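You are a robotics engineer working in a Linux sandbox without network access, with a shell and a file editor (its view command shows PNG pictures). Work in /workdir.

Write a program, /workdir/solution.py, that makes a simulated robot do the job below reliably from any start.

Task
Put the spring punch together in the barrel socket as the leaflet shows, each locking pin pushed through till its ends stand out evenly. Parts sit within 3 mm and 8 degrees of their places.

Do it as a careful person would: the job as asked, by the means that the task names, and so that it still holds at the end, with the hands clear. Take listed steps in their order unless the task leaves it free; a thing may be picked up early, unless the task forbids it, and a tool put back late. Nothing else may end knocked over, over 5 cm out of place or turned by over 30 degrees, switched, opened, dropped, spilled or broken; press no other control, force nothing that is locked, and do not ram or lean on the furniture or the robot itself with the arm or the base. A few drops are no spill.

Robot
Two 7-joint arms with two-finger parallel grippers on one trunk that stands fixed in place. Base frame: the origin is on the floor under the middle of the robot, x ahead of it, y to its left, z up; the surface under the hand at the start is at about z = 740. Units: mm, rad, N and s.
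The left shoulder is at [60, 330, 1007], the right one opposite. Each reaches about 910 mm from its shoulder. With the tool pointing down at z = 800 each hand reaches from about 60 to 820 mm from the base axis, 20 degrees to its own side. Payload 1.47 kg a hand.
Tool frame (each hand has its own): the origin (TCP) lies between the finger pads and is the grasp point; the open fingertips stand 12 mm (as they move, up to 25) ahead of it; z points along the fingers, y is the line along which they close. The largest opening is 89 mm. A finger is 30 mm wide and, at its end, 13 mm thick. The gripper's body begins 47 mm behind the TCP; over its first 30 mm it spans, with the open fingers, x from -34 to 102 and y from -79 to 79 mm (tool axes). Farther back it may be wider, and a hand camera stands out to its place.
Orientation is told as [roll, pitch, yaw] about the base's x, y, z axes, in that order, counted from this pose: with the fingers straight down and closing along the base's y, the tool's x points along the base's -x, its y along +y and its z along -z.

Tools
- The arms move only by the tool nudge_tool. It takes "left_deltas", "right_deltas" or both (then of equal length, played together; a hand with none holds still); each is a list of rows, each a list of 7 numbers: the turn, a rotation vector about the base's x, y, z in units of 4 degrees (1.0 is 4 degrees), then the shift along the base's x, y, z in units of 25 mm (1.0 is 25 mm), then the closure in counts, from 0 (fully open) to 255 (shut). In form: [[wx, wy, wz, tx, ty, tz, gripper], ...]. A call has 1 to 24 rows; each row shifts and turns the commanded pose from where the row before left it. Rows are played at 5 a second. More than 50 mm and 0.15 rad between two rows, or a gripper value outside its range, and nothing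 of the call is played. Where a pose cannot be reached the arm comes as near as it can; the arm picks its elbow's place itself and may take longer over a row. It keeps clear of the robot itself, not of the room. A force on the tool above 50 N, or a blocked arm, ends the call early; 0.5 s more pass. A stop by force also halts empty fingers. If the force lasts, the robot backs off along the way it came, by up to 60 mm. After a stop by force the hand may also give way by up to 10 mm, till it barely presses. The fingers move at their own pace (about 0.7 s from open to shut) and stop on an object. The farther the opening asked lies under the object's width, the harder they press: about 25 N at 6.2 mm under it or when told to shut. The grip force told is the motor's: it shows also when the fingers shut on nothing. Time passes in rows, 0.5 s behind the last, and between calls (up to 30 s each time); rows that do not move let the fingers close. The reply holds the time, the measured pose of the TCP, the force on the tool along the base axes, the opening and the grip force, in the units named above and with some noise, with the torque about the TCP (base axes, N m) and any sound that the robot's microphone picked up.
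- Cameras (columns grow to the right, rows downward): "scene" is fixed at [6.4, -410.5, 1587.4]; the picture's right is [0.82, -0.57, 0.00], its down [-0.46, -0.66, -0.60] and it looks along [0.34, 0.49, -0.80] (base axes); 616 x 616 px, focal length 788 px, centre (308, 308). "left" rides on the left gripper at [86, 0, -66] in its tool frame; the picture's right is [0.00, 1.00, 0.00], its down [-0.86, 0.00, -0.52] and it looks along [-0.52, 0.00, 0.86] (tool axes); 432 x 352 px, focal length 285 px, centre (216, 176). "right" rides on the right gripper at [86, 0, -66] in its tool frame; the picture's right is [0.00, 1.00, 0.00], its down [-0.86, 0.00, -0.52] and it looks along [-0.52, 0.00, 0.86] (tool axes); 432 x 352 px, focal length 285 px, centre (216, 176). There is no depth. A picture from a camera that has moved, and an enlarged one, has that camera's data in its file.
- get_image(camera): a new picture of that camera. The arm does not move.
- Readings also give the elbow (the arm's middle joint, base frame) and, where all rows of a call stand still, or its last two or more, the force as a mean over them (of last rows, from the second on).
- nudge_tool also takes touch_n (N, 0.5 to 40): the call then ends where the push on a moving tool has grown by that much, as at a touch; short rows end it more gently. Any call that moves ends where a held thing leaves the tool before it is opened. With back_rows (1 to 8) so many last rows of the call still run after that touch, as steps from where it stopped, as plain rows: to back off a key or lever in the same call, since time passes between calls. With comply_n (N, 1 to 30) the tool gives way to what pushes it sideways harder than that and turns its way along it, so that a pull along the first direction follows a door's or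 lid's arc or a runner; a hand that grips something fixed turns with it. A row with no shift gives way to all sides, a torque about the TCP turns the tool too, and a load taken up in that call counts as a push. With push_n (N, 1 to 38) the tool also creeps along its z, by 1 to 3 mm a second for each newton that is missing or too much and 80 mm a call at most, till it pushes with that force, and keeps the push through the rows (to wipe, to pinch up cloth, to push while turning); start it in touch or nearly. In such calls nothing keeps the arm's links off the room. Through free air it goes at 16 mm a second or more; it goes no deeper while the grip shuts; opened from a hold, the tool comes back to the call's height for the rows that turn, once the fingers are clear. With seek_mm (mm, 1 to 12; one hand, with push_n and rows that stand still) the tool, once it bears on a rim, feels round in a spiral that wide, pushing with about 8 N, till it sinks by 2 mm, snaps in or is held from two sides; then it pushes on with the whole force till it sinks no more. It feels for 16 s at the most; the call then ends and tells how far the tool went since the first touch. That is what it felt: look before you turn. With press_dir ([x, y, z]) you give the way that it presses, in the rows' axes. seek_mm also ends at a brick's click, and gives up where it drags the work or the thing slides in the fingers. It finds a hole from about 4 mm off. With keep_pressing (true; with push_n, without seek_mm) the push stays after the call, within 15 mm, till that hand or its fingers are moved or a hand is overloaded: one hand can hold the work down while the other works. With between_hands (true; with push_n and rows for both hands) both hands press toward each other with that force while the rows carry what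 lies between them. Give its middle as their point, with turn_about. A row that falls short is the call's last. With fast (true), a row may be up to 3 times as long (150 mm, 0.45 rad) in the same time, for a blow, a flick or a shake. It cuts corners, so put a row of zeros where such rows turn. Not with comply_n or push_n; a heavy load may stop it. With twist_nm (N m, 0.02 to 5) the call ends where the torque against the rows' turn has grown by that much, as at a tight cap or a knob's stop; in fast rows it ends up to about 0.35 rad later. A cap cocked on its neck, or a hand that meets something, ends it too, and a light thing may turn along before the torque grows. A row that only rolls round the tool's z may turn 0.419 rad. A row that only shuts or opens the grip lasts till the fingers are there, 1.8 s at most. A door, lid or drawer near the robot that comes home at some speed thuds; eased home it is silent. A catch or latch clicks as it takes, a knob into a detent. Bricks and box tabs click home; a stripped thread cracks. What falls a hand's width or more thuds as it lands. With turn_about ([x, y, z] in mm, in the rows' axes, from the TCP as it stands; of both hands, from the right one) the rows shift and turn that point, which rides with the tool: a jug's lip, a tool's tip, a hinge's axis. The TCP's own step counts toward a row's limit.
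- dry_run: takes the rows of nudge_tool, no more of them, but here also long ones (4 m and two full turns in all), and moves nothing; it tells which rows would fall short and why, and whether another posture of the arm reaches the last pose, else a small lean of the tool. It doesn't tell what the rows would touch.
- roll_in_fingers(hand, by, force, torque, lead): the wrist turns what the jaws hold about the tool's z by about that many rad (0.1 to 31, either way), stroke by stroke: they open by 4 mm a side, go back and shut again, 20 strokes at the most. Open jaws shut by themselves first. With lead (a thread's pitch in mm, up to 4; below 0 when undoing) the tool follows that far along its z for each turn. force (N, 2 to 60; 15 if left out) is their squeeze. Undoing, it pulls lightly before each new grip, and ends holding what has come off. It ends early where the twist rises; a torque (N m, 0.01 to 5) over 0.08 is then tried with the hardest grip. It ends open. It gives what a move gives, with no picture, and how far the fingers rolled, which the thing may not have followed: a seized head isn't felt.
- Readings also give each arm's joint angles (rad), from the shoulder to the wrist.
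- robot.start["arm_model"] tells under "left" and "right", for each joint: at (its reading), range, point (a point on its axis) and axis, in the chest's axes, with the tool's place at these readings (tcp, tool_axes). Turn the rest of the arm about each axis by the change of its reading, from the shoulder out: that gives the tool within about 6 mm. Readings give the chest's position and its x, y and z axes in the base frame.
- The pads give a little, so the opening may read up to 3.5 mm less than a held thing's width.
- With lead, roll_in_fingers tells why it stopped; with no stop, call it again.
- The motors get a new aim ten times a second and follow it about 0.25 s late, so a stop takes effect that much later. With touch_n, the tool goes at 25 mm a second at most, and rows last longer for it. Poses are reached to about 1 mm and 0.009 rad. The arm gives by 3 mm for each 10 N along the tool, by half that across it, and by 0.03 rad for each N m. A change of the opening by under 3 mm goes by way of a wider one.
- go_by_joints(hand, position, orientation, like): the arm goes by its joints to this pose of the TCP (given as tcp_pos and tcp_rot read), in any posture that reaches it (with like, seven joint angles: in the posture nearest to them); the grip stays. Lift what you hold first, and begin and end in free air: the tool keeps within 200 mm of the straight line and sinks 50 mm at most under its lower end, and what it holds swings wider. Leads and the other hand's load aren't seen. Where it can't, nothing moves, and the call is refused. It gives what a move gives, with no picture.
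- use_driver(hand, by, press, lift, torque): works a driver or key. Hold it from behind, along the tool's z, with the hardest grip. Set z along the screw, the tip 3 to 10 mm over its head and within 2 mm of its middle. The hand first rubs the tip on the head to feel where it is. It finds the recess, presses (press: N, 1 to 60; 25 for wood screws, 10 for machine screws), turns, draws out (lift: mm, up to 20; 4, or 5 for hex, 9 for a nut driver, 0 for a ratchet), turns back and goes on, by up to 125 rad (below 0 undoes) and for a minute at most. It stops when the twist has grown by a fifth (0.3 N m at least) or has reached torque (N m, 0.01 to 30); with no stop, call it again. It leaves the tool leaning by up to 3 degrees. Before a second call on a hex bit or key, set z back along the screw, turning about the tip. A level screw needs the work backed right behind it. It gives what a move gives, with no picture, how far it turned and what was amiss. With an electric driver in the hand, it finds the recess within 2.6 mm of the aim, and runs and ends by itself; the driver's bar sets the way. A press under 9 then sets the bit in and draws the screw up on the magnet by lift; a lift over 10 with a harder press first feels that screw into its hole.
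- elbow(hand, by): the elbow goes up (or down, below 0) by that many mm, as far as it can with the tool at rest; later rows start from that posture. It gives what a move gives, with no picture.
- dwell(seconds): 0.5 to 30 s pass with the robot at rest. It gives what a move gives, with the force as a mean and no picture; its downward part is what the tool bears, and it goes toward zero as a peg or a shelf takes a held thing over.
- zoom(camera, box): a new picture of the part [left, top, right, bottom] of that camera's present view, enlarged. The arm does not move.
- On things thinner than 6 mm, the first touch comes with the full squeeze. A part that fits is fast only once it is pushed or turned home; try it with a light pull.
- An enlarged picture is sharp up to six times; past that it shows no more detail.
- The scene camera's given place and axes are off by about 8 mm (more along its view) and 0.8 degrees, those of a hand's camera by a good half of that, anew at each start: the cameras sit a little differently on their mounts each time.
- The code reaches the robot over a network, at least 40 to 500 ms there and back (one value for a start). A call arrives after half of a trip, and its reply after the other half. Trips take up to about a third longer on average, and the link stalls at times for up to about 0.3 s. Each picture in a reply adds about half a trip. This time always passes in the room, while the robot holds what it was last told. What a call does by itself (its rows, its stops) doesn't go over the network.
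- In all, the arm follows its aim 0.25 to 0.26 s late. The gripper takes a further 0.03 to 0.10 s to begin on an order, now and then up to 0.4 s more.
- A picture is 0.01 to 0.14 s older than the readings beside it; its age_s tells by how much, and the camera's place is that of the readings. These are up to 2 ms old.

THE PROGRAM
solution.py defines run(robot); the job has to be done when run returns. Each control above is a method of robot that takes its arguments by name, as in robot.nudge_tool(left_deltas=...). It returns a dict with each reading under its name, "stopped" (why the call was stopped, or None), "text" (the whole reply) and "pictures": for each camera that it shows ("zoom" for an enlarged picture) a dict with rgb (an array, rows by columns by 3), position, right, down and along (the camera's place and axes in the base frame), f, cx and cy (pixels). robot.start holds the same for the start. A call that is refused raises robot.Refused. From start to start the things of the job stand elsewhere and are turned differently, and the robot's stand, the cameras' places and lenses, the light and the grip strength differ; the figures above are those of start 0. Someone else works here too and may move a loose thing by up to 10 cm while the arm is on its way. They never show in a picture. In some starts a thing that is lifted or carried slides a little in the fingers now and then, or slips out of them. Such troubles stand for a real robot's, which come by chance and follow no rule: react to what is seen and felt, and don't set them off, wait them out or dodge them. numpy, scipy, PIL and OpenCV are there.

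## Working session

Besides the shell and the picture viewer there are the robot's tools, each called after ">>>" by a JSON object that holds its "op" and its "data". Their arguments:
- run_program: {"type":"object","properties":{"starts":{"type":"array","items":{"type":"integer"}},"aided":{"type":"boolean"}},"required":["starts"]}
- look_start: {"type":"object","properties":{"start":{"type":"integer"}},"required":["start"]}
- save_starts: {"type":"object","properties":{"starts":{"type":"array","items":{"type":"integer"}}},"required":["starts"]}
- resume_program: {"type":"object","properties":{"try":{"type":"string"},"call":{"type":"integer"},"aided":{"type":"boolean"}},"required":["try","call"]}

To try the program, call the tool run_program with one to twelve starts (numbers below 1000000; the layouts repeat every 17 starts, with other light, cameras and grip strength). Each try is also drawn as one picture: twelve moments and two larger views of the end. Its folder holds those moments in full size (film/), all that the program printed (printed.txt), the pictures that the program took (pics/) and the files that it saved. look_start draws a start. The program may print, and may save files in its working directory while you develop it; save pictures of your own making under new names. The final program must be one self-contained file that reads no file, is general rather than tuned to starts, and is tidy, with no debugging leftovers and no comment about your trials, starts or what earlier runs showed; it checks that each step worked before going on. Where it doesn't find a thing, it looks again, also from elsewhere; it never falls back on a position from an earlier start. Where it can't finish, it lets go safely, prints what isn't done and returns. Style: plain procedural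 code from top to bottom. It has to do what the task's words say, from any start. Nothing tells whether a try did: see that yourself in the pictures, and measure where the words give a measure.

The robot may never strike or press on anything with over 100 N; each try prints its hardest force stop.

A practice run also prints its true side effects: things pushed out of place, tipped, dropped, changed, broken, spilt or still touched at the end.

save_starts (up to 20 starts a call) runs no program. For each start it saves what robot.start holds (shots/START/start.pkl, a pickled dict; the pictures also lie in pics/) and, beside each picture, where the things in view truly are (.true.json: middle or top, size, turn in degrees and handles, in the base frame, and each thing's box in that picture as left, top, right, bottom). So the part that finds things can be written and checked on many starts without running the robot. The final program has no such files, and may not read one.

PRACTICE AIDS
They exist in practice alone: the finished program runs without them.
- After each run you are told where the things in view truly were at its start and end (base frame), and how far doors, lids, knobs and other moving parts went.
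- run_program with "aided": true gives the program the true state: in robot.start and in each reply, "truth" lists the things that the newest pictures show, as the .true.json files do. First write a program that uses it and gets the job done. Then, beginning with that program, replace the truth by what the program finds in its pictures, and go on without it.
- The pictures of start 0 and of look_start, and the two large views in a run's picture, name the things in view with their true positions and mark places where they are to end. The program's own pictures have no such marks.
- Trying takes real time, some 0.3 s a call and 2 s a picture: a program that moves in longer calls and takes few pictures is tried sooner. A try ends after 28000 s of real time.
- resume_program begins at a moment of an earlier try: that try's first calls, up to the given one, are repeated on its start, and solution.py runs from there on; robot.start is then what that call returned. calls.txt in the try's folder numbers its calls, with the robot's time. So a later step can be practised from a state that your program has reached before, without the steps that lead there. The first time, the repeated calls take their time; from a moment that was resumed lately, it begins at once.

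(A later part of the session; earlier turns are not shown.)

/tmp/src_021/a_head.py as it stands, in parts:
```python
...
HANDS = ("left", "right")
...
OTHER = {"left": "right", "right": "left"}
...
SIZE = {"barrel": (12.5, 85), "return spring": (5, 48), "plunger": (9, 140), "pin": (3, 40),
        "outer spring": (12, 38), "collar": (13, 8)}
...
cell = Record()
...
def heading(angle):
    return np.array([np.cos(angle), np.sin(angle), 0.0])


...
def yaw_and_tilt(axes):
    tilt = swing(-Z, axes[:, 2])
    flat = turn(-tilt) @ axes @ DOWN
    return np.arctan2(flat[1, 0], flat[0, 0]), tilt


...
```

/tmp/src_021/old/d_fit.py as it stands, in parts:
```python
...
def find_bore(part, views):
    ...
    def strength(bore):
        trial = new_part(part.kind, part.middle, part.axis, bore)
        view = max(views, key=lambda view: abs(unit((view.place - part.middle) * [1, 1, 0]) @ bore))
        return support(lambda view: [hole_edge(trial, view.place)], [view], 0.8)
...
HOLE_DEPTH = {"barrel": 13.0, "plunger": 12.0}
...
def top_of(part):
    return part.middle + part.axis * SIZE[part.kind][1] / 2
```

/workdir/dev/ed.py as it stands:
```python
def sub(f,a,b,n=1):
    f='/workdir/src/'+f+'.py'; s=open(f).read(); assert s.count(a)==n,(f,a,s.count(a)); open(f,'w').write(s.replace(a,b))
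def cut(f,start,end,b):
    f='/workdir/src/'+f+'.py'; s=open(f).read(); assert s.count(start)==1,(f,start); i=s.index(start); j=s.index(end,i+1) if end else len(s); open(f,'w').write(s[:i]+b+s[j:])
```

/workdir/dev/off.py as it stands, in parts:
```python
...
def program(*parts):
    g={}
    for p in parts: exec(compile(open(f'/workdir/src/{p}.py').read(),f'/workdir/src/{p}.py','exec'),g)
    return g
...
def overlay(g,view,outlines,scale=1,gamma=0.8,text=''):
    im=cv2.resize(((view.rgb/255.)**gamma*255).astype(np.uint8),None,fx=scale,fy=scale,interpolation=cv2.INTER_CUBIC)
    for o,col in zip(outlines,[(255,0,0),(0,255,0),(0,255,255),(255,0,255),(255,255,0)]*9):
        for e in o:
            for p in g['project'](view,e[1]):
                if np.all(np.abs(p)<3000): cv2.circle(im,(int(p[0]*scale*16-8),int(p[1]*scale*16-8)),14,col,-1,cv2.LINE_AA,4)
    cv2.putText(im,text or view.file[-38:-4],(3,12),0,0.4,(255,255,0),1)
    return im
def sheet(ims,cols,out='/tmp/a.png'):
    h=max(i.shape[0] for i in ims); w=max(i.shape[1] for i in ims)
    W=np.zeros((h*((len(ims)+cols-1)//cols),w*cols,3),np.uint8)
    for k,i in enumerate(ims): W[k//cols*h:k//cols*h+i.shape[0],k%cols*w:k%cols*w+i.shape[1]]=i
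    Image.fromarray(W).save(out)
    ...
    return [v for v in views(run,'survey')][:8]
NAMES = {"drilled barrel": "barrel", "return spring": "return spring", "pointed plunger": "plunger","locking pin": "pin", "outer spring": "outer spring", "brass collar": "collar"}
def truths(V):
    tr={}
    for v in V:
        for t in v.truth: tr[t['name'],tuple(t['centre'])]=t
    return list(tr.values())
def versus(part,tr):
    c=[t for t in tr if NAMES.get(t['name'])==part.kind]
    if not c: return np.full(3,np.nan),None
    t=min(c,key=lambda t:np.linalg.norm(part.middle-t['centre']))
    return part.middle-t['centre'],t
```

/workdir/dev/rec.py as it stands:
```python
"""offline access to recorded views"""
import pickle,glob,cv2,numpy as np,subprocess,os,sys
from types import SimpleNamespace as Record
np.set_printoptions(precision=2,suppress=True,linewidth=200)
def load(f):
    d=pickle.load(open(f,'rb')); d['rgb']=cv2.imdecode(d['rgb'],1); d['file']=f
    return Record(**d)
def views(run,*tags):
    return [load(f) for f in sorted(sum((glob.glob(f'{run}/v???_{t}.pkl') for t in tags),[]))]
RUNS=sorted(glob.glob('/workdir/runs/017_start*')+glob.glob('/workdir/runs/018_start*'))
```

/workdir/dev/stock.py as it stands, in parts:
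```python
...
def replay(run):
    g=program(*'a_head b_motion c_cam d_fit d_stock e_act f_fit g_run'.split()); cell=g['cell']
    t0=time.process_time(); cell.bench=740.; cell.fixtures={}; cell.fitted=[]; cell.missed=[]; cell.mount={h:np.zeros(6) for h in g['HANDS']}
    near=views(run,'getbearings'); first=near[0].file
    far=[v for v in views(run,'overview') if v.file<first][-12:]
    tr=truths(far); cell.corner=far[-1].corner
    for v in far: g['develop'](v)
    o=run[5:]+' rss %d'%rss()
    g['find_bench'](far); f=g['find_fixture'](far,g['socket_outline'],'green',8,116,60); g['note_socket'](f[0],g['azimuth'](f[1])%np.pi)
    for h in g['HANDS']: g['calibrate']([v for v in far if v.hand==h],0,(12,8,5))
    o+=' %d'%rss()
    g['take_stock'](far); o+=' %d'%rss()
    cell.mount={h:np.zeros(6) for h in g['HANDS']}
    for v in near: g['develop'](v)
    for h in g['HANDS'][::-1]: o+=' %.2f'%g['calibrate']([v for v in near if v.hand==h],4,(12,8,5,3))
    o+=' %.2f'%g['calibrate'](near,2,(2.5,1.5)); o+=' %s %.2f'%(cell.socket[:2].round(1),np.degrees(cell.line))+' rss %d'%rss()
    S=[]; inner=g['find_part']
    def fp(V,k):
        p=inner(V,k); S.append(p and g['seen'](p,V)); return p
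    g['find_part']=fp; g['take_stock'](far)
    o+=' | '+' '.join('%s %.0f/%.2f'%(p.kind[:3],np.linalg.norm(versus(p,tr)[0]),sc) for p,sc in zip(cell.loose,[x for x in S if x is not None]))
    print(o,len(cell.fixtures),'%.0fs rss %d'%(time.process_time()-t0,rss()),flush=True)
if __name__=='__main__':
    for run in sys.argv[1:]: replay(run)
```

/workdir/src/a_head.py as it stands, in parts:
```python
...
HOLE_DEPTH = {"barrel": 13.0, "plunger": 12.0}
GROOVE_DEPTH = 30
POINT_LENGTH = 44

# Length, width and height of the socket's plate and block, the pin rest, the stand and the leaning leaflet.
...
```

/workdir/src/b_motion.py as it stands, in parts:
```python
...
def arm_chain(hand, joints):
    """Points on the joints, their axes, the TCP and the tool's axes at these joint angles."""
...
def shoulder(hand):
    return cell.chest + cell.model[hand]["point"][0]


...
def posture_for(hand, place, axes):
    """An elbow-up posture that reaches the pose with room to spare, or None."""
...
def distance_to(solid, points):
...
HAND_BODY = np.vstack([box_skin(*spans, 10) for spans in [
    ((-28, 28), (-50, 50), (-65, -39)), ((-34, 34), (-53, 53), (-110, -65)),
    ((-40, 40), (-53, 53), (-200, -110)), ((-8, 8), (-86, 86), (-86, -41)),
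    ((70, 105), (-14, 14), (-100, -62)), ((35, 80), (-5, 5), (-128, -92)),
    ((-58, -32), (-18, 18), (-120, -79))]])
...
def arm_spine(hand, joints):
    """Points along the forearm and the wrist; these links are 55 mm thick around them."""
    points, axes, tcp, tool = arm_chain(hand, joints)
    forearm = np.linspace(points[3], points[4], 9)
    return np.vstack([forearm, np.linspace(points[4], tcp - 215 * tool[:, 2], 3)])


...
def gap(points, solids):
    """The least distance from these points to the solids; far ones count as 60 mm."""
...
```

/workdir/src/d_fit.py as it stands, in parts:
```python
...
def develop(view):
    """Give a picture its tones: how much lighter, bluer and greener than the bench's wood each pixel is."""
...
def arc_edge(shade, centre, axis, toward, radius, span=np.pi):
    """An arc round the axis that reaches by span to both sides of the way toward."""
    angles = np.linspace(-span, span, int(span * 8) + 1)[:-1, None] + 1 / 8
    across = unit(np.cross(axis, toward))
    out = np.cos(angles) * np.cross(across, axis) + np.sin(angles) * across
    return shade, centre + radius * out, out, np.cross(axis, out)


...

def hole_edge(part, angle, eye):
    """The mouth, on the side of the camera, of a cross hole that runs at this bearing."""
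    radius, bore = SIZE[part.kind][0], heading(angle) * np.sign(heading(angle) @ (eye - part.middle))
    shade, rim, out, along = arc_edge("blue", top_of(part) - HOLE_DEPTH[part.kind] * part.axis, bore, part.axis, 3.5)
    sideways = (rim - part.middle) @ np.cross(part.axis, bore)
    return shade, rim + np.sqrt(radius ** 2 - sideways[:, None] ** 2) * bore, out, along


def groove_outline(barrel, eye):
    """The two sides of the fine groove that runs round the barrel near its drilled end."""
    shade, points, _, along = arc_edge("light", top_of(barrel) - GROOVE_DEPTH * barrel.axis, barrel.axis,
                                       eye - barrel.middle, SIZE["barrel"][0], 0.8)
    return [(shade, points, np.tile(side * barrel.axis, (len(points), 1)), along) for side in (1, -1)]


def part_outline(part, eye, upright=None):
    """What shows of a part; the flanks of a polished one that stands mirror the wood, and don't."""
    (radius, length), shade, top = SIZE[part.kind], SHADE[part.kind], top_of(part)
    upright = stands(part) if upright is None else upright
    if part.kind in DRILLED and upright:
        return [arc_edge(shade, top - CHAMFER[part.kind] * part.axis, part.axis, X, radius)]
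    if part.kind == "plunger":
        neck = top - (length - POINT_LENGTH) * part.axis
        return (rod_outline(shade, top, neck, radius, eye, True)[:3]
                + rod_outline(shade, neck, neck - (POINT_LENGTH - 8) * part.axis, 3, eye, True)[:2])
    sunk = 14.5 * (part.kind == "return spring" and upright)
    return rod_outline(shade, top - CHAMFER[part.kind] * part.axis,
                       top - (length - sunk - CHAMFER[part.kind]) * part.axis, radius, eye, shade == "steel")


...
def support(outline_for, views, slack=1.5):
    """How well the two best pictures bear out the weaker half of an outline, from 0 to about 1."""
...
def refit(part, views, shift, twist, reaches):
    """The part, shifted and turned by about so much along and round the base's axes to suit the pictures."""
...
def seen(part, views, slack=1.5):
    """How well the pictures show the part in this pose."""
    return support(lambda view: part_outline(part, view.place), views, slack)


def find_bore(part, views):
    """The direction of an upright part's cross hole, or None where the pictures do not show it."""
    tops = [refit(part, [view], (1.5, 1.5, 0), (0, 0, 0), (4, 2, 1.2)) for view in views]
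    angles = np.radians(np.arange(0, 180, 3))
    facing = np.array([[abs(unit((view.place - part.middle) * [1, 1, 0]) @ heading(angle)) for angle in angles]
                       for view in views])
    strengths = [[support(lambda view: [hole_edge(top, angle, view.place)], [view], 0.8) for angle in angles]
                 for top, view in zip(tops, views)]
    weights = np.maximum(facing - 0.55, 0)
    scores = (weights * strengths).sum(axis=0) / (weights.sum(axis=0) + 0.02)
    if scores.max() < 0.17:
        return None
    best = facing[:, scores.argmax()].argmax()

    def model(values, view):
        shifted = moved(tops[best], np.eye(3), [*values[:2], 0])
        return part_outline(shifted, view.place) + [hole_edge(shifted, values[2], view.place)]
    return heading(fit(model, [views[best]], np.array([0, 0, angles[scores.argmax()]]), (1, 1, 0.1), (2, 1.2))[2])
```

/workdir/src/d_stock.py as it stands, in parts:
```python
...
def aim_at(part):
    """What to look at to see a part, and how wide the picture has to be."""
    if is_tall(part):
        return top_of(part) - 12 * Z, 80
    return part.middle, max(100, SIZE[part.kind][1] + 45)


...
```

View /tmp/a.png

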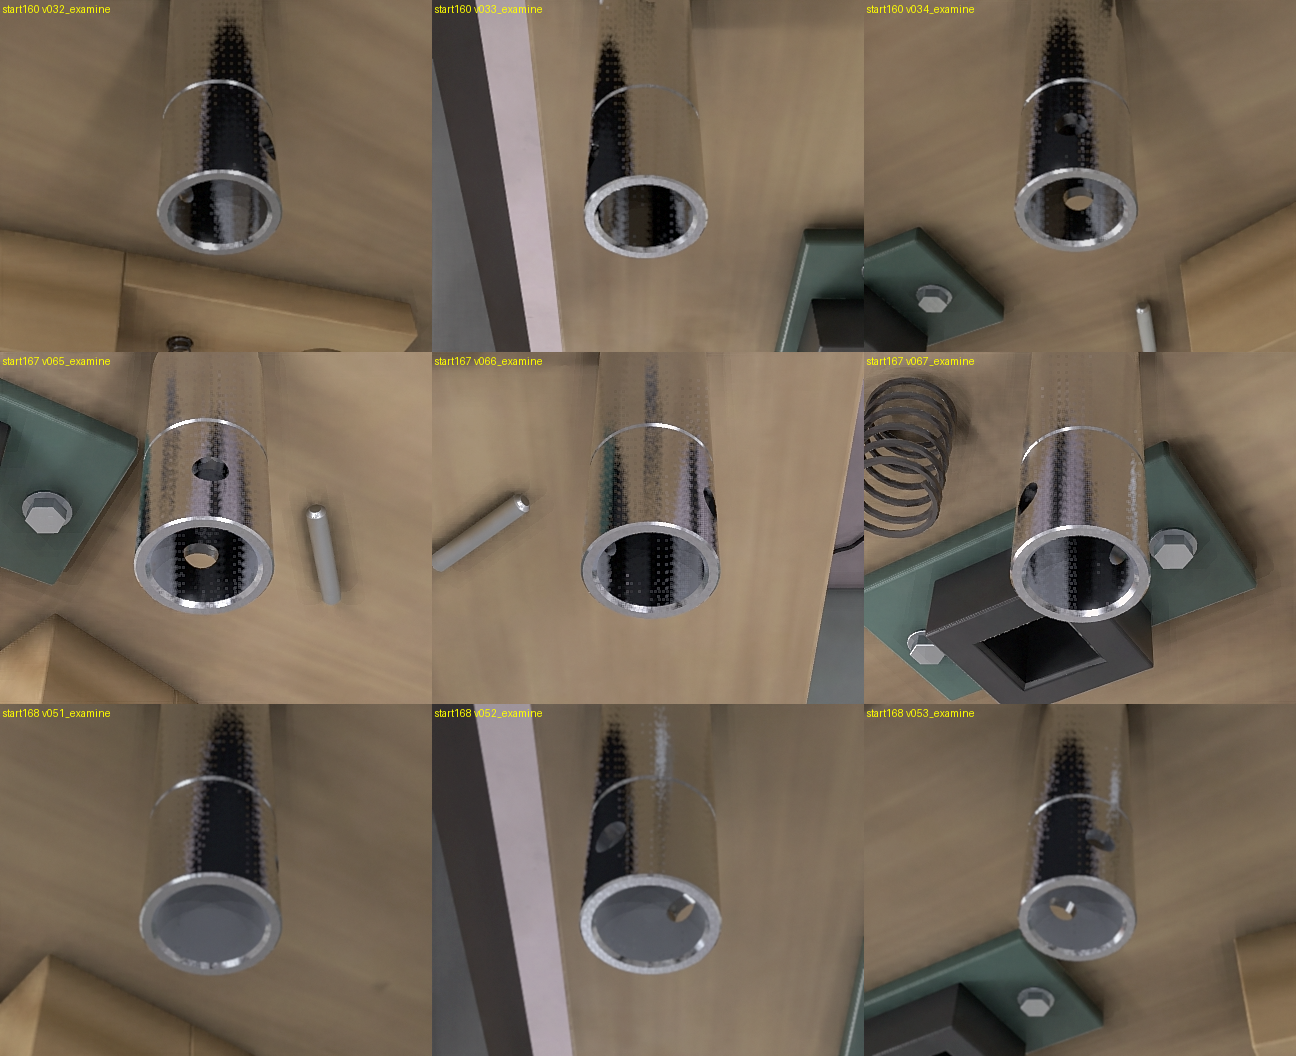

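```bash
cd /workdir && ./py - <<'E'
from ed import *
cut('d_fit','def hole_edge','def groove_outline','''def mouth_edge(shade, part, bore, radius, toward, span):
    """An arc of the rim where a part's cross hole, running this way, meets a face of this radius."""
    shade, rim, out, along = arc_edge(shade, top_of(part) - HOLE_DEPTH[part.kind] * part.axis, bore, toward, 3.5, span)
    sideways = (rim - part.middle) @ np.cross(part.axis, bore)
    return shade, rim + np.sqrt(radius ** 2 - sideways[:, None] ** 2) * bore, out, along


def hole_outlines(part, angle, eye):
    """A cross hole at this bearing: its near mouth and, inside a barrel, where the bench shows through the far wall."""
    radius, ray = SIZE[part.kind][0], top_of(part) - eye
    bore = heading(angle) * np.sign(heading(angle) @ ray)
    near = [mouth_edge("blue", part, -bore, radius, part.axis, np.pi)]
    far = [mouth_edge("wood", part, bore, BARREL_INSIDE, -ray, 0.9), mouth_edge("wood", part, bore, radius, ray, 0.9)]
    return [near, far] if part.kind == "barrel" else [near]


''')
sub('d_fit','''    strengths = [[support(lambda view: [hole_edge(top, angle, view.place)], [view], 0.8) for angle in angles]
                 for top, view in zip(tops, views)]
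''','''    strengths = [[max(support(lambda view: outline, [view], 0.8) for outline in hole_outlines(top, angle, view.place))
                  for angle in angles] for top, view in zip(tops, views)]
''')
sub('d_fit','''part_outline(shifted, view.place) + [hole_edge(shifted, values[2], view.place)]''','''sum(hole_outlines(shifted, values[2], view.place), part_outline(shifted, view.place))''')
sub('a_head','GROOVE_DEPTH = 30\n','GROOVE_DEPTH = 30\nBARREL_INSIDE = 9.4\n')
E
cat > dev/bore.py <<'E'
from off import *
g=program('a_head','b_motion','c_cam','d_fit','d_stock')
def cases(runs):
    out=[]
    for run in runs:
        V=views(run,'examine','isinplace')
        i=0
        while i<len(V):
            j=i
            while j+1<len(V) and j-i<2 and V[j+1].tag==V[i].tag and np.allclose(V[j+1].target,V[i].target) and int(V[j+1].file.split('/v')[-1][:3])==int(V[j].file.split('/v')[-1][:3])+1: j+=1
            grp=V[i:j+1]; i=j+1
            t=[t for t in grp[-1].truth if NAMES.get(t['name']) in ('barrel','plunger') and t['tilt']<5 and np.linalg.norm(np.array(t['centre'])+[0,0,g['SIZE'][NAMES[t['name']]][1]/2-12]-grp[0].target)<7]
            if t: yield (grp,t[0])
def prep(grp,t):
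    for v in grp: g['develop'](v)
    p=g['new_part'](NAMES[t['name']],np.array(t['centre'],float)+[0,0,0.5*(t['name']=='drilled barrel')])
    return g['refit'](p,grp,(1.5,1.5,0),(0,0,0),(4,2,1.2))
src=open('/workdir/src/d_fit.py').read(); src=src[src.index('def find_bore'):].replace('    if scores.max() <','    cell.scores=scores\n    if scores.max() <'); exec(src,g)
if __name__=='__main__':
    ims=[]; o=[]
    for grp,t in cases(sorted(sum((glob.glob(a) for a in sys.argv[1:]),[]))):
        p=prep(grp,t); b=g['find_bore'](p,grp); S=g['cell'].scores
        e=np.nan if b is None else np.degrees(g['wrap'](g['azimuth'](b)-np.radians(t['yaw']),np.pi))
        far=np.abs(g['wrap'](np.radians(np.arange(0,180,3)-t['yaw']),np.pi))>0.35
        o.append('%s %s %5.1f %.2f %.2f'%(grp[0].file[14:24],p.kind[:3],e,S[~far].max(),S[far].max()))
        if not abs(e)<3 or S[~far].max()<2*S[far].max() or S[~far].max()<.25:
            for v in grp: ims.append(overlay(g,v,[g['part_outline'](p,v.place),*g['hole_outlines'](p,np.radians(t['yaw']),v.place)]))
    for i in range(0,len(o),4): print(' | '.join(o[i:i+4]))
    if ims: sheet(ims[:12],3)
E
./py dev/bore.py 'runs/02?_start*'
```

```text
119/v029_e bar  -0.3 0.59 0.02 | 119/v036_i bar  -0.1 0.65 0.03 | 119/v045_e plu   0.2 0.37 0.03 | 119/v052_i plu   0.4 0.54 0.03
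121/v037_e bar   0.3 0.73 0.12 | 121/v059_e bar  -0.3 0.73 0.12 | 121/v066_i bar   0.7 0.71 0.05 | 121/v075_e plu  -1.5 0.52 0.04
121/v082_i plu  -1.7 0.64 0.02 | 125/v031_e bar   0.3 0.64 0.09 | 125/v039_e bar   1.1 0.68 0.02 | 125/v046_i bar   1.2 0.69 0.03
125/v055_e plu   1.6 0.48 0.03 | 125/v062_i plu   1.1 0.58 0.02 | 133/v045_e bar  -1.2 0.29 0.11 | 133/v052_i bar  -1.2 0.70 0.03
133/v061_e plu  -2.3 0.60 0.03 | 133/v068_i plu  -1.7 0.51 0.03 | 133/v071_i plu  -2.7 0.51 0.02 | 133/v074_i plu  -3.7 0.48 0.04
140/v027_e bar   1.0 0.63 0.20 | 140/v034_i bar  -0.3 0.66 0.10 | 140/v045_e plu   1.6 0.26 0.02 | 140/v052_i plu  -1.1 0.29 0.02
141/v049_e bar   0.9 0.65 0.16 | 141/v056_i bar  -0.4 0.64 0.03 | 141/v065_e plu   0.2 0.57 0.02 | 141/v072_i plu  -2.3 0.58 0.02
144/v028_e bar  -0.7 0.63 0.02 | 144/v035_i bar   0.5 0.63 0.07 | 144/v044_e plu   0.6 0.57 0.02 | 144/v051_i plu  -2.3 0.64 0.02
145/v030_e bar   0.9 0.62 0.06 | 145/v037_i bar  -1.0 0.77 0.03 | 145/v046_e plu  -1.9 0.55 0.02 | 145/v053_i plu  -2.8 0.56 0.02
148/v032_e bar  -0.9 0.55 0.03 | 148/v039_i bar  -0.5 0.67 0.03 | 148/v048_e plu  -0.7 0.30 0.02 | 148/v055_i plu  -2.7 0.62 0.02
149/v029_e bar  -0.1 0.69 0.02 | 149/v036_i bar  -0.3 0.86 0.03 | 149/v045_e plu   0.0 0.45 0.03 | 149/v052_i plu   1.1 0.59 0.02
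152/v030_e bar   0.1 0.53 0.05 | 152/v037_i bar   0.5 0.67 0.04 | 152/v046_e plu   0.5 0.58 0.02 | 152/v053_i plu   0.4 0.56 0.02
153/v030_e bar  -0.0 0.70 0.05 | 153/v037_i bar   0.1 0.75 0.03 | 153/v046_e plu   0.5 0.52 0.03 | 153/v053_i plu   1.1 0.59 0.02
154/v033_e bar  -0.1 0.65 0.03 | 154/v040_i bar   1.3 0.68 0.03 | 154/v067_e plu   2.8 0.51 0.03 | 154/v074_i plu   2.1 0.60 0.02
155/v038_e bar   0.6 0.71 0.10 | 155/v045_i bar   0.3 0.72 0.04 | 155/v054_e plu  -1.1 0.56 0.03 | 155/v061_i plu  -1.7 0.62 0.02
156/v028_e bar  -1.1 0.65 0.03 | 156/v035_i bar   0.4 0.71 0.07 | 156/v044_e plu  -2.8 0.51 0.03 | 156/v051_i plu  -1.6 0.56 0.02
158/v038_e bar   0.9 0.69 0.04 | 158/v045_i bar  -0.3 0.66 0.03 | 158/v054_e plu   0.8 0.59 0.03 | 158/v061_i plu   0.0 0.58 0.02
159/v031_e bar  -0.1 0.67 0.09 | 159/v055_e bar  -0.7 0.64 0.02 | 159/v062_i bar  -0.4 0.72 0.03 | 159/v071_e plu   1.1 0.48 0.02
159/v078_i plu  -0.5 0.53 0.02 | 160/v032_e bar  -0.5 0.60 0.10 | 160/v050_e bar  -0.8 0.57 0.18 | 160/v068_e bar  -1.1 0.60 0.09
160/v086_e bar  -1.2 0.59 0.09 | 160/v104_e bar  -0.9 0.57 0.13 | 160/v122_e bar   0.0 0.56 0.11 | 160/v140_e bar   0.0 0.56 0.18
160/v158_e bar  -0.8 0.60 0.08 | 163/v028_e bar  -1.2 0.55 0.07 | 163/v035_i bar  -0.8 0.62 0.03 | 163/v044_e plu   0.3 0.47 0.03
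163/v051_i plu  -2.4 0.54 0.02 | 164/v029_e bar   0.9 0.68 0.05 | 164/v036_i bar   0.0 0.70 0.02 | 164/v045_e plu   1.2 0.37 0.03
164/v052_i plu  -1.5 0.63 0.01 | 167/v044_e bar  -1.4 0.65 0.12 | 167/v065_e bar  -1.0 0.71 0.09 | 167/v083_e bar  -0.9 0.72 0.08
167/v101_e bar  -0.6 0.72 0.07 | 167/v119_e bar   0.1 0.70 0.07 | 167/v137_e bar  -0.1 0.70 0.06 | 167/v155_e bar   0.3 0.70 0.09
167/v173_e bar  -0.8 0.73 0.07 | 168/v051_e bar   1.2 0.54 0.06 | 168/v069_e bar   0.7 0.57 0.06 | 168/v087_e bar   1.0 0.58 0.07
168/v105_e bar   0.5 0.55 0.06 | 168/v123_e bar   0.8 0.58 0.07 | 168/v141_e bar   0.8 0.58 0.07 | 168/v159_e bar   0.9 0.54 0.05
```

View /tmp/a.png

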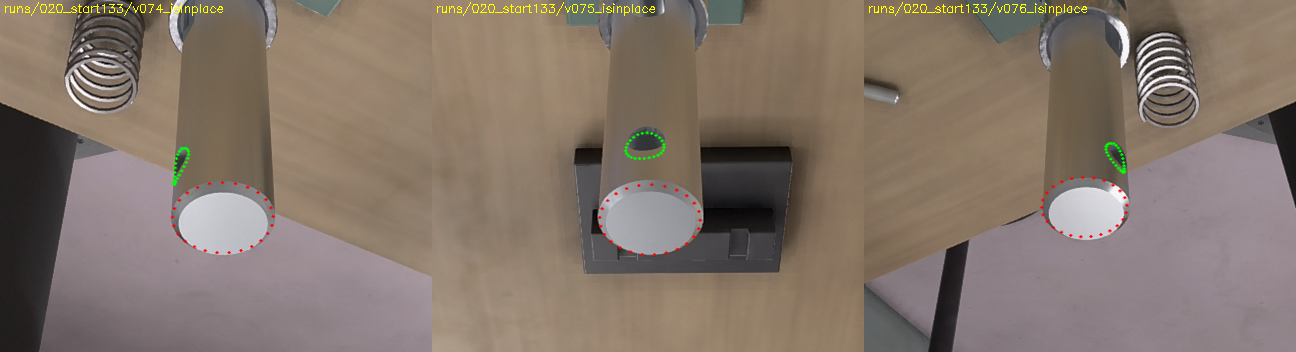

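```bash
cd /workdir && F='grep -vE "stock |calibrate"'; echo == 154; sed -n '/do_step return spring/,/do_step plunger/p' runs/022_start154/log.txt | grep -vE "stock |calibrate" | cut -c1-190; echo == 155; sed -n '/do_step collar/,/do_step pin/p' runs/022_start155/log.txt | cut -c1-170 | awk 'NR<22 || NR>42'; echo == 159; sed -n '/make_room/,/do_step barrel/p' runs/022_start159/log.txt | cut -c1-210; echo == 164; sed -n '/do_step collar/,/do_step pin/p' runs/022_start164/log.txt | cut -c1-210
```

```text
== 154
[197 t323 v43] == do_step return spring  cpu 42
[207 t344 v46]    examine return spring at [282.  103.2 768. ] err [-1.   1.2  0. ] tilt 0/0 0.6
[217 t365 v47]    last look right return spring at [282.3 102.2 768. ] err [-0.7  0.2  0. ] tilt 0/0 0.58
[230 t379 v48]    last look right return spring at [282.2 102.  768. ] err [-0.8 -0.   0. ] tilt 0/0 0.52
[242 t392 v48]    NOTE right hand out of reach, approached as far as the arm can: row 1 (row 1: the arm would meet the other arm; short by 4.0 mm and 0.0 rad)
[243 t393 v48]    NOTE right hand out of reach, approached as far as the arm can: row 1 (row 1: the arm would meet the other arm; short by 5.0 mm and 0.0 rad)
[244 t399 v48] SETBACK the fingers came down on something at the return spring | pick_up < take < fit_upright < do_step
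[248 t409 v48] == do_step return spring again cpu 43
[253 t417 v49]    bore light -0.60
[253 t417 v49]   in place False return spring at [ 317.3 -110.1  778. ] err [  34.3 -212.1   10. ] tilt 0/0 0.6 [0.6] off axis [0. 0. 0.]
[304 t502 v64]    examine return spring at [281.9 103.9 768. ] err [-1.1  1.9  0. ] tilt 0/0 0.65
[314 t519 v65]    last look left return spring at [282.6 102.3 768. ] err [-0.4  0.3  0. ] tilt 0/0 0.6
[330 t540 v65]    picked left return spring [ 0.1  0.  35.3] [  0.2   0.  -57.3] yaw 135 w 9.6
[351 t569 v65]     touch short by [-0.6 -0.9 -0.9] [-0.2, -0.5, 0.6] [ 317.8 -109.1  824.5]
[351 t569 v65]    lower_in True [ 317.2 -110.   859. ] [ 317.8 -109.1  824.5]
[357 t577 v66]    bore light -1.57
[357 t577 v66]   in place True return spring at [ 317.3 -110.1  778. ] err [ 1.3 -0.1  0. ] tilt 0/0 0.65 [0.65] off axis [0. 0. 0.]
[357 t577 v66] == do_step plunger  cpu 62
== 155
[489 t829 v79] == do_step collar  cpu 50
[498 t845 v82]    examine collar at [ 480.8 -128.2  744. ] err [-0.2 -0.2 -3. ] tilt 0/15 0.8
[507 t859 v83]    last look right collar at [ 481.9 -128.5  744. ] err [ 0.9 -0.5 -3. ] tilt 0/15 0.86
[512 t867 v83]    picked right collar [-0.5  0.  21.1] [  0.1   0.  -57.3] yaw -45 w 26.4
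[526 t889 v83]     touch short by [-0.4 -0.9 -8.3] [0.0, 0.6, -0.1] [ 317.1 -108.6  888.3]
[526 t889 v83]    lower_in False [ 316.8 -109.5  902. ] [ 317.1 -108.6  888.3]
[532 t897 v83]     touch short by [-1.  -0.4 -8.1] [0.0, -0.1, 0.9] [ 319.3 -109.   888.1]
[532 t897 v83]    lower_in False [ 318.2 -109.5  902. ] [ 319.3 -109.   888.1]
[544 t913 v83]     touch short by [ 0.4 -0.5 -7.6] [-0.6, 0.4, 0.6] [ 315.1 -109.   887.6]
[544 t913 v83]    lower_in False [ 315.4 -109.5  902. ] [ 315.1 -109.   887.6]
[556 t928 v83]     touch short by [-0.3 -0.7 -7.5] [-0.2, -0.5, 1.5] [ 317.9 -107.6  887.5]
[556 t928 v83]    lower_in False [ 317.5 -108.3  902. ] [ 317.9 -107.6  887.5]
[564 t939 v83]     touch short by [-0.4 -0.9 -8. ] [-0.9, 1.3, 1.2] [ 316.6 -109.8  888. ]
[564 t939 v83]    lower_in False [ 316.1 -110.7  902. ] [ 316.6 -109.8  888. ]
[570 t947 v83]     touch short by [-0.6 -1.2 -8.1] [0.2, 0.1, 1.5] [ 316.9 -107.   888.1]
[570 t947 v83]    lower_in False [ 316.1 -108.3  902. ] [ 316.9 -107.   888.1]
[576 t955 v83]     touch short by [ 0.2 -0.3 -7.6] [-0.6, 0.8, 0.8] [ 317.2 -110.5  887.6]
[576 t955 v83]    lower_in False [ 317.5 -110.7  902. ] [ 317.2 -110.5  887.6]
[589 t972 v83]     touch short by [-0.5 -0.1 -7.4] [-0.1, -0.1, 0.6] [ 317.4 -109.3  887.4]
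[589 t972 v83]    lower_in False [ 316.8 -109.5  902. ] [ 317.4 -109.3  887.4]
[595 t980 v83]     touch short by [-0.9 -0.7 -8.2] [-0.6, -0.9, 1.1] [ 317.8 -108.7  888.2]
[726 t1175 v101]    examine collar at [ 484.9 -130.   746.7] err [-0.1  1.  -0.3] tilt 9/15 0.94
[735 t1190 v102]    last look right collar at [ 485.4 -131.1  746.7] err [ 0.4 -0.1 -0.3] tilt 9/15 0.88
[741 t1199 v102]    picked right collar [ 0.4  0.  21.1] [ -0.    0.  -57.3] yaw -45 w 25.2
[764 t1231 v102]     touch short by [ 0.5  0.2 -3.4] [0.3, 0.0, 1.0] [ 316.3 -109.8  878.4]
[764 t1231 v102]    lower_in True [ 316.8 -109.5  902. ] [ 316.3 -109.8  878.4]
[776 t1251 v105]   in place True collar at [ 317.1 -109.7  877. ] err [0.1 0.3 0. ] tilt 0/0 0.64 [0.64] off axis [0. 0. 0.]
[776 t1251 v105] == do_step pin  cpu 61
== 159
[93 t143 v27] == make_room  cpu 35
[102 t173 v30]    examine pin at [305.6  24.8 751. ] err [-0.4 -0.2  0. ] tilt 90/56 yaw err 0.3 0.48
[111 t188 v33]    examine barrel at [287.7  92.8 782.5] err [-0.3 -0.2  0.5] tilt 0/0 bore err -1.4 0.9
[121 t204 v34]    last look right barrel at [287.7  93.5 782.5] err [-0.3  0.5  0.5] tilt 0/0 bore err -1.4 0.88
[125 t210 v35]    last look right barrel at [288.3  93.5 782.5] err [0.3 0.5 0.5] tilt 0/0 bore err -1.4 0.78
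[138 t225 v36]    sag -1.0 barrel at [288.4  93.4 782.5] err [ 0.4 -0.6 -0.5] tilt 1/1 bore err -1.4
[141 t228 v37]    sag -1.0 barrel at [286.4  93.5 801.1] err [-0.6 -0.5  0.1] tilt 1/1 bore err -1.3
[141 t228 v37]    picked right barrel [-0.6  0.  31.7] [ -0.2   0.  -57.3] yaw -165 w 24.4
[149 t244 v37]     touch short by [-1.4  0.4 -6.2] [-0.1, -0.1, -1.9] [518.5 199.7 782.7]
[151 t248 v37]    set down barrel [518.5 199.7 782.5]
[151 t248 v37]    examine pin at [305.6  24.8 751. ] err [-0.4 -0.2  0. ] tilt 90/56 yaw err 0.3 0.9
[151 t248 v37]    examine pin at [305.6  24.8 751. ] err [-0.4 -0.2  0. ] tilt 90/56 yaw err 0.3 0.9
[160 t261 v38]    last look right pin at [306.3  25.8 751. ] err [0.3 0.8 0. ] tilt 90/56 yaw err 1.1 0.48
[166 t269 v38]     touch short by [-0.3 -0.7 -1.8] [-0.1, 0.2, 0.2] None
[168 t271 v38] SETBACK the pin slipped out of the fingers | play < slide < pick_up < move_aside < make_room
[170 t273 v38]    STOP stopped in row 1 (right hand): the held thing left the tool; the commanded pose is now the measured one
[174 t283 v38] == make_room again cpu 39
[215 t333 v50]    stock barrel at [520.  199.  782.5] err [ 1.  -1.   0.5] tilt 0/0 0.72
[215 t333 v50]    stock plunger at [346.  156.7 816. ] err [-0.  -0.3  0. ] tilt 0/0 0.71
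[215 t333 v50]    stock collar at [226.4 -63.1 744. ] err [ 0.4 -0.1  0. ] tilt 0/0 0.62
[215 t333 v50]    stock outer spring at [430.5 159.1 759. ] err [ 1.5 -0.9  0. ] tilt 0/0 0.36
[215 t333 v50]    stock pin at [397.2 -79.6 743. ] err [ 1.2 -1.6  0. ] tilt 90/0 yaw err -1.6 0.69
[215 t333 v50]    stock pin at [304.8  24.9 751. ] err [ 0.8 -1.1  0. ] tilt 90/56 yaw err 0.3 0.38
[215 t333 v50]    stock return spring at [356. 213. 768.] err [ 2. -1.  0.] tilt 0/0 0.41
[215 t333 v50]   stock done True 12 ['robot', 'socket', 'unseen', 'leaflet', 'rest', 'stand'] cpu 56
[224 t364 v53]    examine pin at [303.9  26.2 751. ] err [-0.1  0.2  0. ] tilt 90/56 yaw err 0.6 0.58
[224 t364 v53]    examine pin at [303.9  26.2 751. ] err [-0.1  0.2  0. ] tilt 90/56 yaw err 0.6 0.58
[234 t381 v54]    last look left pin at [304.2  25.  751. ] err [ 0.2 -1.   0. ] tilt 90/56 yaw err 0.8 0.53
[240 t390 v54]     touch short by [ 0.3  0.3 -1.5] [0.3, 0.4, 0.2] None
[242 t392 v54]    picked left pin [28.2  0.  22.5] [57.3  0.   0.2] yaw 161 w 5.9
[248 t402 v54]     touch short by [ 0.9 -0.1 -5.6] [-0.9, 0.8, -0.2] [396.4  79.9 742.5]
[250 t405 v54]    set down pin [396.4  79.9 743. ]
[250 t405 v54] == do_step barrel  cpu 57
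== 164
[446 t794 v70] == do_step collar  cpu 43
[455 t811 v73]    examine collar at [293.7 222.4 744. ] err [-0.3  0.4  0. ] tilt 0/0 0.95
[465 t832 v74]    last look right collar at [294.7 222.3 744. ] err [0.7 0.3 0. ] tilt 0/0 0.95
[472 t844 v74]    picked right collar [ 0.2  0.  20.2] [ -0.2   0.  -57.3] yaw -90 w 26.1
[473 t844 v74]    STOP stopped in row 13 (right hand): the held thing left the tool; the commanded pose is now the measured one
[473 t844 v74]    NOTE heard: thud
[473 t848 v74] SETBACK the collar slipped out of the fingers | play < travel < go_before < fit_upright < do_step
[476 t855 v74] == do_step collar again cpu 44
[487 t874 v77]   in place False collar at [ 317.2 -110.4  877. ] err [  10.2 -141.4  133. ] tilt 0/0 0.0 [0.0] off axis [0. 0. 0.]
[529 t939 v89]    stock collar at [307.5  31.3 744. ] err [0.5 0.3 0. ] tilt 0/0 0.76
[529 t939 v89]    stock pin at [ 408.2 -125.3  743. ] err [-0.8 -0.3  0. ] tilt 90/0 yaw err 0.9 0.71
[529 t939 v89]   stock done True 12 ['robot', 'socket', 'unseen', 'leaflet', 'rest', 'stand'] cpu 53
[539 t968 v92]    examine collar at [307.8  31.1 744. ] err [0.8 0.1 0. ] tilt 0/0 0.96
[549 t987 v93]    last look left collar at [307.9  30.5 744. ] err [ 0.9 -0.5  0. ] tilt 0/0 0.96
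[554 t996 v93] SETBACK the collar slipped out of the fingers | play < slide < pick_up < take < fit_upright < do_step
[556 t998 v93]    STOP stopped in row 1 (left hand): the held thing left the tool; the commanded pose is now the measured one
[560 t1008 v93] == do_step collar again cpu 53
[570 t1025 v96]   in place False collar at [ 317.2 -110.4  877. ] err [   8.2 -140.4  133. ] tilt 0/0 0.0 [0.0] off axis [0. 0. 0.]
[613 t1094 v108]    stock collar at [309.7  30.6 744. ] err [0.7 0.6 0. ] tilt 0/0 0.77
[613 t1094 v108]    stock pin at [ 408.3 -125.6  743. ] err [-0.7 -0.6  0. ] tilt 90/0 yaw err 0.3 0.75
[613 t1094 v108]   stock done True 12 ['robot', 'socket', 'unseen', 'leaflet', 'rest', 'stand'] cpu 64
[623 t1125 v111]    examine collar at [309.2  30.6 744. ] err [0.2 0.6 0. ] tilt 0/0 0.96
[633 t1144 v112]    last_look FAILED collar at [309.2  30.6 744. ] err [ 12.2 -76.4   0. ] tilt 0/0 [0.96] 0.0
[633 t1144 v112] SETBACK the collar is no longer where it was | last_look < pick_up < take < fit_upright < do_step
[636 t1152 v112] == do_step collar again cpu 65
[646 t1169 v115]   in place False collar at [ 317.2 -110.4  877. ] err [  20.2 -217.4  133. ] tilt 0/0 0.0 [0.0] off axis [0. 0. 0.]
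[689 t1235 v127]    stock collar at [297.5 107.7 744. ] err [0.5 0.7 0. ] tilt 0/0 0.69
[689 t1235 v127]    stock pin at [ 408.1 -125.4  743. ] err [-0.9 -0.4  0. ] tilt 90/0 yaw err 0.3 0.73
[689 t1235 v127]   stock done True 12 ['robot', 'socket', 'unseen', 'leaflet', 'rest', 'stand'] cpu 76
[698 t1263 v130]    examine collar at [298.  106.4 744. ] err [ 1.  -0.6  0. ] tilt 0/0 0.95
[708 t1282 v131]    last look left collar at [297.5 106.2 744. ] err [ 0.5 -0.8  0. ] tilt 0/0 0.96
[715 t1293 v131]    picked left collar [-0.4  0.  21. ] [ -0.2   0.  -57.3] yaw 90 w 25.6
[729 t1317 v131]     touch short by [ 0.5  0.1 -1.5] [0.0, 0.6, 0.4] [ 316.4 -110.4  876.5]
[729 t1317 v131]    lower_in True [ 316.9 -110.3  902. ] [ 316.4 -110.4  876.5]
[741 t1338 v134]   in place True collar at [ 317.2 -110.4  877. ] err [1.2 0.6 0. ] tilt 0/0 0.61 [0.61] off axis [0. 0. 0.]
[741 t1338 v134] == do_step pin  cpu 77
```

```bash
cd /workdir && grep -h "out of reach" runs/02*/log.txt | cut -c1-200; sed -n 236,246p runs/022_start154/calls.txt; cat > /tmp/c1.py <<'E'
from off import *
g=program(*'a_head b_motion c_cam d_fit d_stock e_act f_fit g_run'.split()); globals().update({k:v for k,v in g.items() if k[0]!='_'})
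d=pickle.load(open('runs/022_start154/cell_244.pkl','rb')); vars(cell).update(d)
for h in HANDS:
    p,A=cell.aim[h]; y,t=yaw_and_tilt(A); print(h,p,np.degrees(y),t); q=posture_for(h,p,A); print(q); P=arm_chain(h,q)[0]; print(P.round())
    print('dist to robot',[distance_to(s,arm_spine(h,q)).min()-65 for s in cell.fixtures['robot']], gap(p+HAND_BODY@A.T,cell.fixtures['robot']))
E
./py /tmp/c1.py
cat > /tmp/c2.py <<'E'
from off import *
g=program(*'a_head b_motion c_cam d_fit d_stock e_act f_fit g_run'.split()); globals().update({k:v for k,v in g.items() if k[0]!='_'})
def groups(run,kinds):
    V=views(run,'examine'); i=0
    while i<len(V):
        j=i
        while j+1<len(V) and j-i<2 and np.allclose(V[j+1].target,V[i].target): j+=1
        grp=V[i:j+1]; i=j+1
        p=min(grp[0].loose,key=lambda p:np.linalg.norm(aim_at(Record(**p))[0]-grp[0].target))
        if p['kind'] in kinds: yield [develop(v) for v in grp],Record(**p)
if __name__=='__main__':
  for run in sorted(glob.glob('runs/02?_start*')):
    for V,p in groups(run,sys.argv[1:]):
        f=refit(p,V,(3,3,3),(.1,.1,.1),(8,4,2,1.2)); f2=refit(f,V,(2,2,2),(.2,.2,.1),(2,1.2,1.2)); e,t=versus(f,truths(V))
        print(V[0].file[14:24],p.kind[:3],'z %.1f tilt %.1f | z %.1f tilt %.1f'%(f.middle[2],np.degrees(np.arccos(abs(f.axis[2]))),f2.middle[2],np.degrees(np.arccos(abs(f2.axis[2])))),t and (t['centre'][2],t['tilt']),'%.2f'%seen(f,V))
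E
./py /tmp/c2.py collar | paste - -
```

```text
[242 t392 v48]    NOTE right hand out of reach, approached as far as the arm can: row 1 (row 1: the arm would meet the other arm; short by 4.0 mm and 0.0 rad)
[243 t393 v48]    NOTE right hand out of reach, approached as far as the arm can: row 1 (row 1: the arm would meet the other arm; short by 5.0 mm and 0.0 rad)
[98 t204 v28]    NOTE left hand out of reach, approached as far as the arm can: row 7 (row 7: the arm would meet the other arm; short by 3.0 mm and 0.105 rad)
[101 t208 v29]    NOTE left hand out of reach, approached as far as the arm can: row 1 (row 1: the arm would meet the other arm; short by 1.0 mm and 0.07 rad)
[104 t212 v30]    NOTE left hand out of reach, approached as far as the arm can: row 1 (row 1: the arm would meet the other arm; short by 1.0 mm and 0.122 rad)
[105 t214 v30]    NOTE left hand out of reach, approached as far as the arm can: row 1 (row 1: the arm would meet the other arm; short by 4.0 mm and 0.122 rad)
[106 t215 v30]    NOTE left hand out of reach, approached as far as the arm can: row 1 (row 1: the arm would meet the other arm; short by 2.0 mm and 0.122 rad)
[107 t216 v30]    NOTE left hand out of reach, approached as far as the arm can: row 1 (row 1: the arm would meet the other arm; short by 3.0 mm and 0.122 rad)
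[108 t217 v30]    NOTE left hand out of reach, approached as far as the arm can: row 1 (row 1: the arm would meet the other arm; short by 8.0 mm and 0.122 rad)
[109 t218 v30]    NOTE left hand out of reach, approached as far as the arm can: row 1 (row 1: the arm would meet the other arm; short by 7.0 mm and 0.122 rad)
[110 t220 v30]    NOTE left hand out of reach, approached as far as the arm can: row 1 (row 1: the arm would meet the other arm; short by 12.0 mm and 0.122 rad)
[111 t221 v30]    NOTE left hand out of reach, approached as far as the arm can: row 1 (row 1: the arm would meet the other arm; short by 10.0 mm and 0.122 rad)
[112 t222 v30]    NOTE left hand out of reach, approached as far as the arm can: row 1 (row 1: the arm would meet the other arm; short by 42.0 mm and 0.035 rad)
236 386.8 s dwell
237 387.7 s nudge_tool
238 388.9 s dwell
239 389.9 s nudge_tool
240 391.1 s dwell
241 392.1 s nudge_tool
242 393.0 s nudge_tool
243 393.9 s nudge_tool
244 398.7 s nudge_tool
245 400.4 s dwell
246 401.4 s nudge_tool
left [ 339.89  561.14 1085.58] 91.89931939097272 [-0. -0.  0.]
[-0.69 -0.39 -0.    2.09  0.    1.44 -2.23]
[[  60.  330. 1007.]
 [  60.  330. 1007.]
 [ -26.  259. 1278.]
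 [  11.  290. 1298.]
 [ 280.  513. 1332.]
 [ 280.  513. 1332.]
 [ 339.  561. 1235.]]
dist to robot [np.float64(155.9331342309331), np.float64(529.2422544457985), np.float64(203.66251717648015)] 60.0
right [272.96 111.22 799.31] 135.0 [-0.39 -0.39  0.  ]
[ 1.32  0.51 -0.    1.89 -0.53  1.11  2.42]
[[  60. -330. 1007.]
 [  60. -330. 1007.]
 [  96. -193. 1263.]
 [ 107. -148. 1238.]
 [ 181.  132. 1040.]
 [ 181.  132. 1040.]
 [ 217.  166.  927.]]
dist to robot [np.float64(58.06010783068035), np.float64(134.39145220702426), np.float64(129.01290107421994)] 60.0
121/v109_e col z 745.8 tilt 9.1 | z 746.0 tilt 11.3 (747.0, 15) 0.92	125/v089_e col z 743.4 tilt 2.0 | z 743.5 tilt 2.6 (744.0, 0) 0.96
133/v040_e col z 743.6 tilt 4.4 | z 743.5 tilt 5.3 (744.0, 0) 0.95	133/v101_e col z 743.7 tilt 0.5 | z 743.7 tilt 0.9 (744.0, 0) 0.95
133/v119_e col z 743.0 tilt 3.4 | z 743.0 tilt 4.5 (744.0, 0) 0.96	140/v071_e col z 743.3 tilt 0.4 | z 743.3 tilt 0.8 (744.0, 0) 0.97
141/v029_e col z 744.1 tilt 1.2 | z 744.1 tilt 1.3 (744.0, 0) 0.96	141/v093_e col z 744.4 tilt 2.6 | z 744.4 tilt 3.3 (744.0, 0) 0.97
144/v091_e col z 744.5 tilt 5.1 | z 744.6 tilt 7.4 (744.0, 0) 0.96	145/v072_e col z 745.1 tilt 4.7 | z 744.9 tilt 8.0 (744.0, 0) 0.96
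148/v074_e col z 743.4 tilt 1.0 | z 743.4 tilt 1.1 (744.0, 0) 0.94	149/v071_e col z 744.2 tilt 0.7 | z 744.2 tilt 0.9 (744.0, 0) 0.93
152/v072_e col z 743.8 tilt 5.5 | z 743.8 tilt 7.3 (744.0, 0) 0.95	153/v091_e col z 743.4 tilt 2.7 | z 743.3 tilt 3.3 (744.0, 0) 0.97
154/v093_e col z 744.1 tilt 2.6 | z 744.1 tilt 3.9 (744.0, 0) 0.96	155/v080_e col z 746.0 tilt 5.1 | z 746.2 tilt 7.9 (747.0, 15) 0.95
155/v099_e col z 746.7 tilt 9.3 | z 746.9 tilt 13.2 (747.0, 15) 0.93	156/v070_e col z 744.1 tilt 4.1 | z 744.2 tilt 4.9 (744.0, 0) 0.95
158/v030_e col z 743.8 tilt 2.6 | z 743.7 tilt 4.0 (744.0, 0) 0.95	158/v098_e col z 743.6 tilt 2.7 | z 743.5 tilt 3.1 (744.0, 0) 0.93
159/v097_e col z 745.1 tilt 1.8 | z 745.1 tilt 2.1 (744.0, 0) 0.96	163/v088_e col z 744.0 tilt 2.6 | z 744.0 tilt 2.9 (744.0, 0) 0.96
164/v071_e col z 743.1 tilt 2.8 | z 742.8 tilt 7.3 (744.0, 0) 0.94	164/v090_e col z 744.2 tilt 4.6 | z 744.2 tilt 5.7 (744.0, 0) 0.96
164/v109_e col z 743.8 tilt 2.8 | z 743.8 tilt 3.6 (744.0, 0) 0.96	164/v128_e col z 743.4 tilt 5.9 | z 743.6 tilt 8.9 (744.0, 0) 0.96
167/v040_e col z 743.9 tilt 2.1 | z 743.9 tilt 2.6 (744.0, 0) 0.97	
```

```bash
cd /workdir && grep -l "out of reach" runs/02*/log.txt; f=$(grep -l "0.122 rad" runs/02*/log.txt); sed -n '/make_room/,/do_step barrel/p' $f | cut -c1-200; cat > /tmp/c1.py <<'E'
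from off import *
g=program(*'a_head b_motion c_cam d_fit d_stock e_act f_fit g_run'.split()); globals().update({k:v for k,v in g.items() if k[0]!='_'})
R=[]
for run in sorted(glob.glob('runs/02?_start*')):
    fs=sorted(glob.glob(run+'/cell_*.pkl'))
    if len(fs)<3: continue
    vars(cell).update(pickle.load(open(fs[-1],'rb')))
    for f in sorted(glob.glob(run+'/v???_*.pkl')):
        v=pickle.load(open(f,'rb')); h=v['hand']; q=posture_for(h,v['tcp'],v['tool'])
        if q is None: continue
        s=shoulder(OTHER[h]); sp=arm_spine(h,q)
        P=arm_chain(h,q)[0]
        R.append((np.linalg.norm((sp-s)[:,:2],axis=1).min(),np.linalg.norm(((v['tcp']+HAND_BODY@v['tool'].T)-s)[:,:2],axis=1).min(),f[5:],h,P[4].round(),v['tcp'].round()))
for r in sorted(R,key=lambda r:r[0])[:14]: print('%.0f %.0f'%r[:2],*r[2:])
E
./py /tmp/c1.py
```

```text
runs/022_start154/log.txt
runs/022_start164/log.txt
[96 t180 v28] == make_room  cpu 37
[96 t180 v28] == do_step barrel  cpu 37
194 109 022_start164/v030_examine.pkl left [ 169. -108. 1134.] [ 216. -160.  885.]
194 110 022_start164/v029_examine.pkl left [ 167. -106. 1133.] [ 214. -159.  884.]
198 137 021_start140/v078_lastlook.pkl left [ 232. -218. 1032.] [ 254. -292.  785.]
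198 171 022_start154/v048_lastlook.pkl right [ 184.  129. 1071.] [275. 112. 830.]
228 169 020_start119/v057_examine.pkl left [ 213. -115. 1066.] [ 238. -185.  818.]
231 172 021_start149/v078_lastlook.pkl left [ 246. -170. 1035.] [ 273. -241.  787.]
232 150 020_start119/v059_examine.pkl left [ 213. -110. 1064.] [ 239. -181.  817.]
232 166 020_start119/v058_examine.pkl left [ 212. -108. 1063.] [ 239. -182.  817.]
232 159 022_start160/v106_examine.pkl right [ 164.   58. 1136.] [215. 108. 887.]
233 158 022_start160/v052_examine.pkl right [ 163.   57. 1134.] [213. 107. 885.]
233 159 022_start160/v142_examine.pkl right [ 161.   55. 1136.] [213. 107. 889.]
233 150 022_start164/v032_lastlook.pkl left [ 195.  -86. 1110.] [ 218. -158.  863.]
234 159 022_start160/v088_examine.pkl right [ 164.   57. 1137.] [215. 107. 889.]
234 151 022_start164/v034_seemingsag.pkl left [ 194.  -85. 1081.] [ 218. -157.  834.]
```

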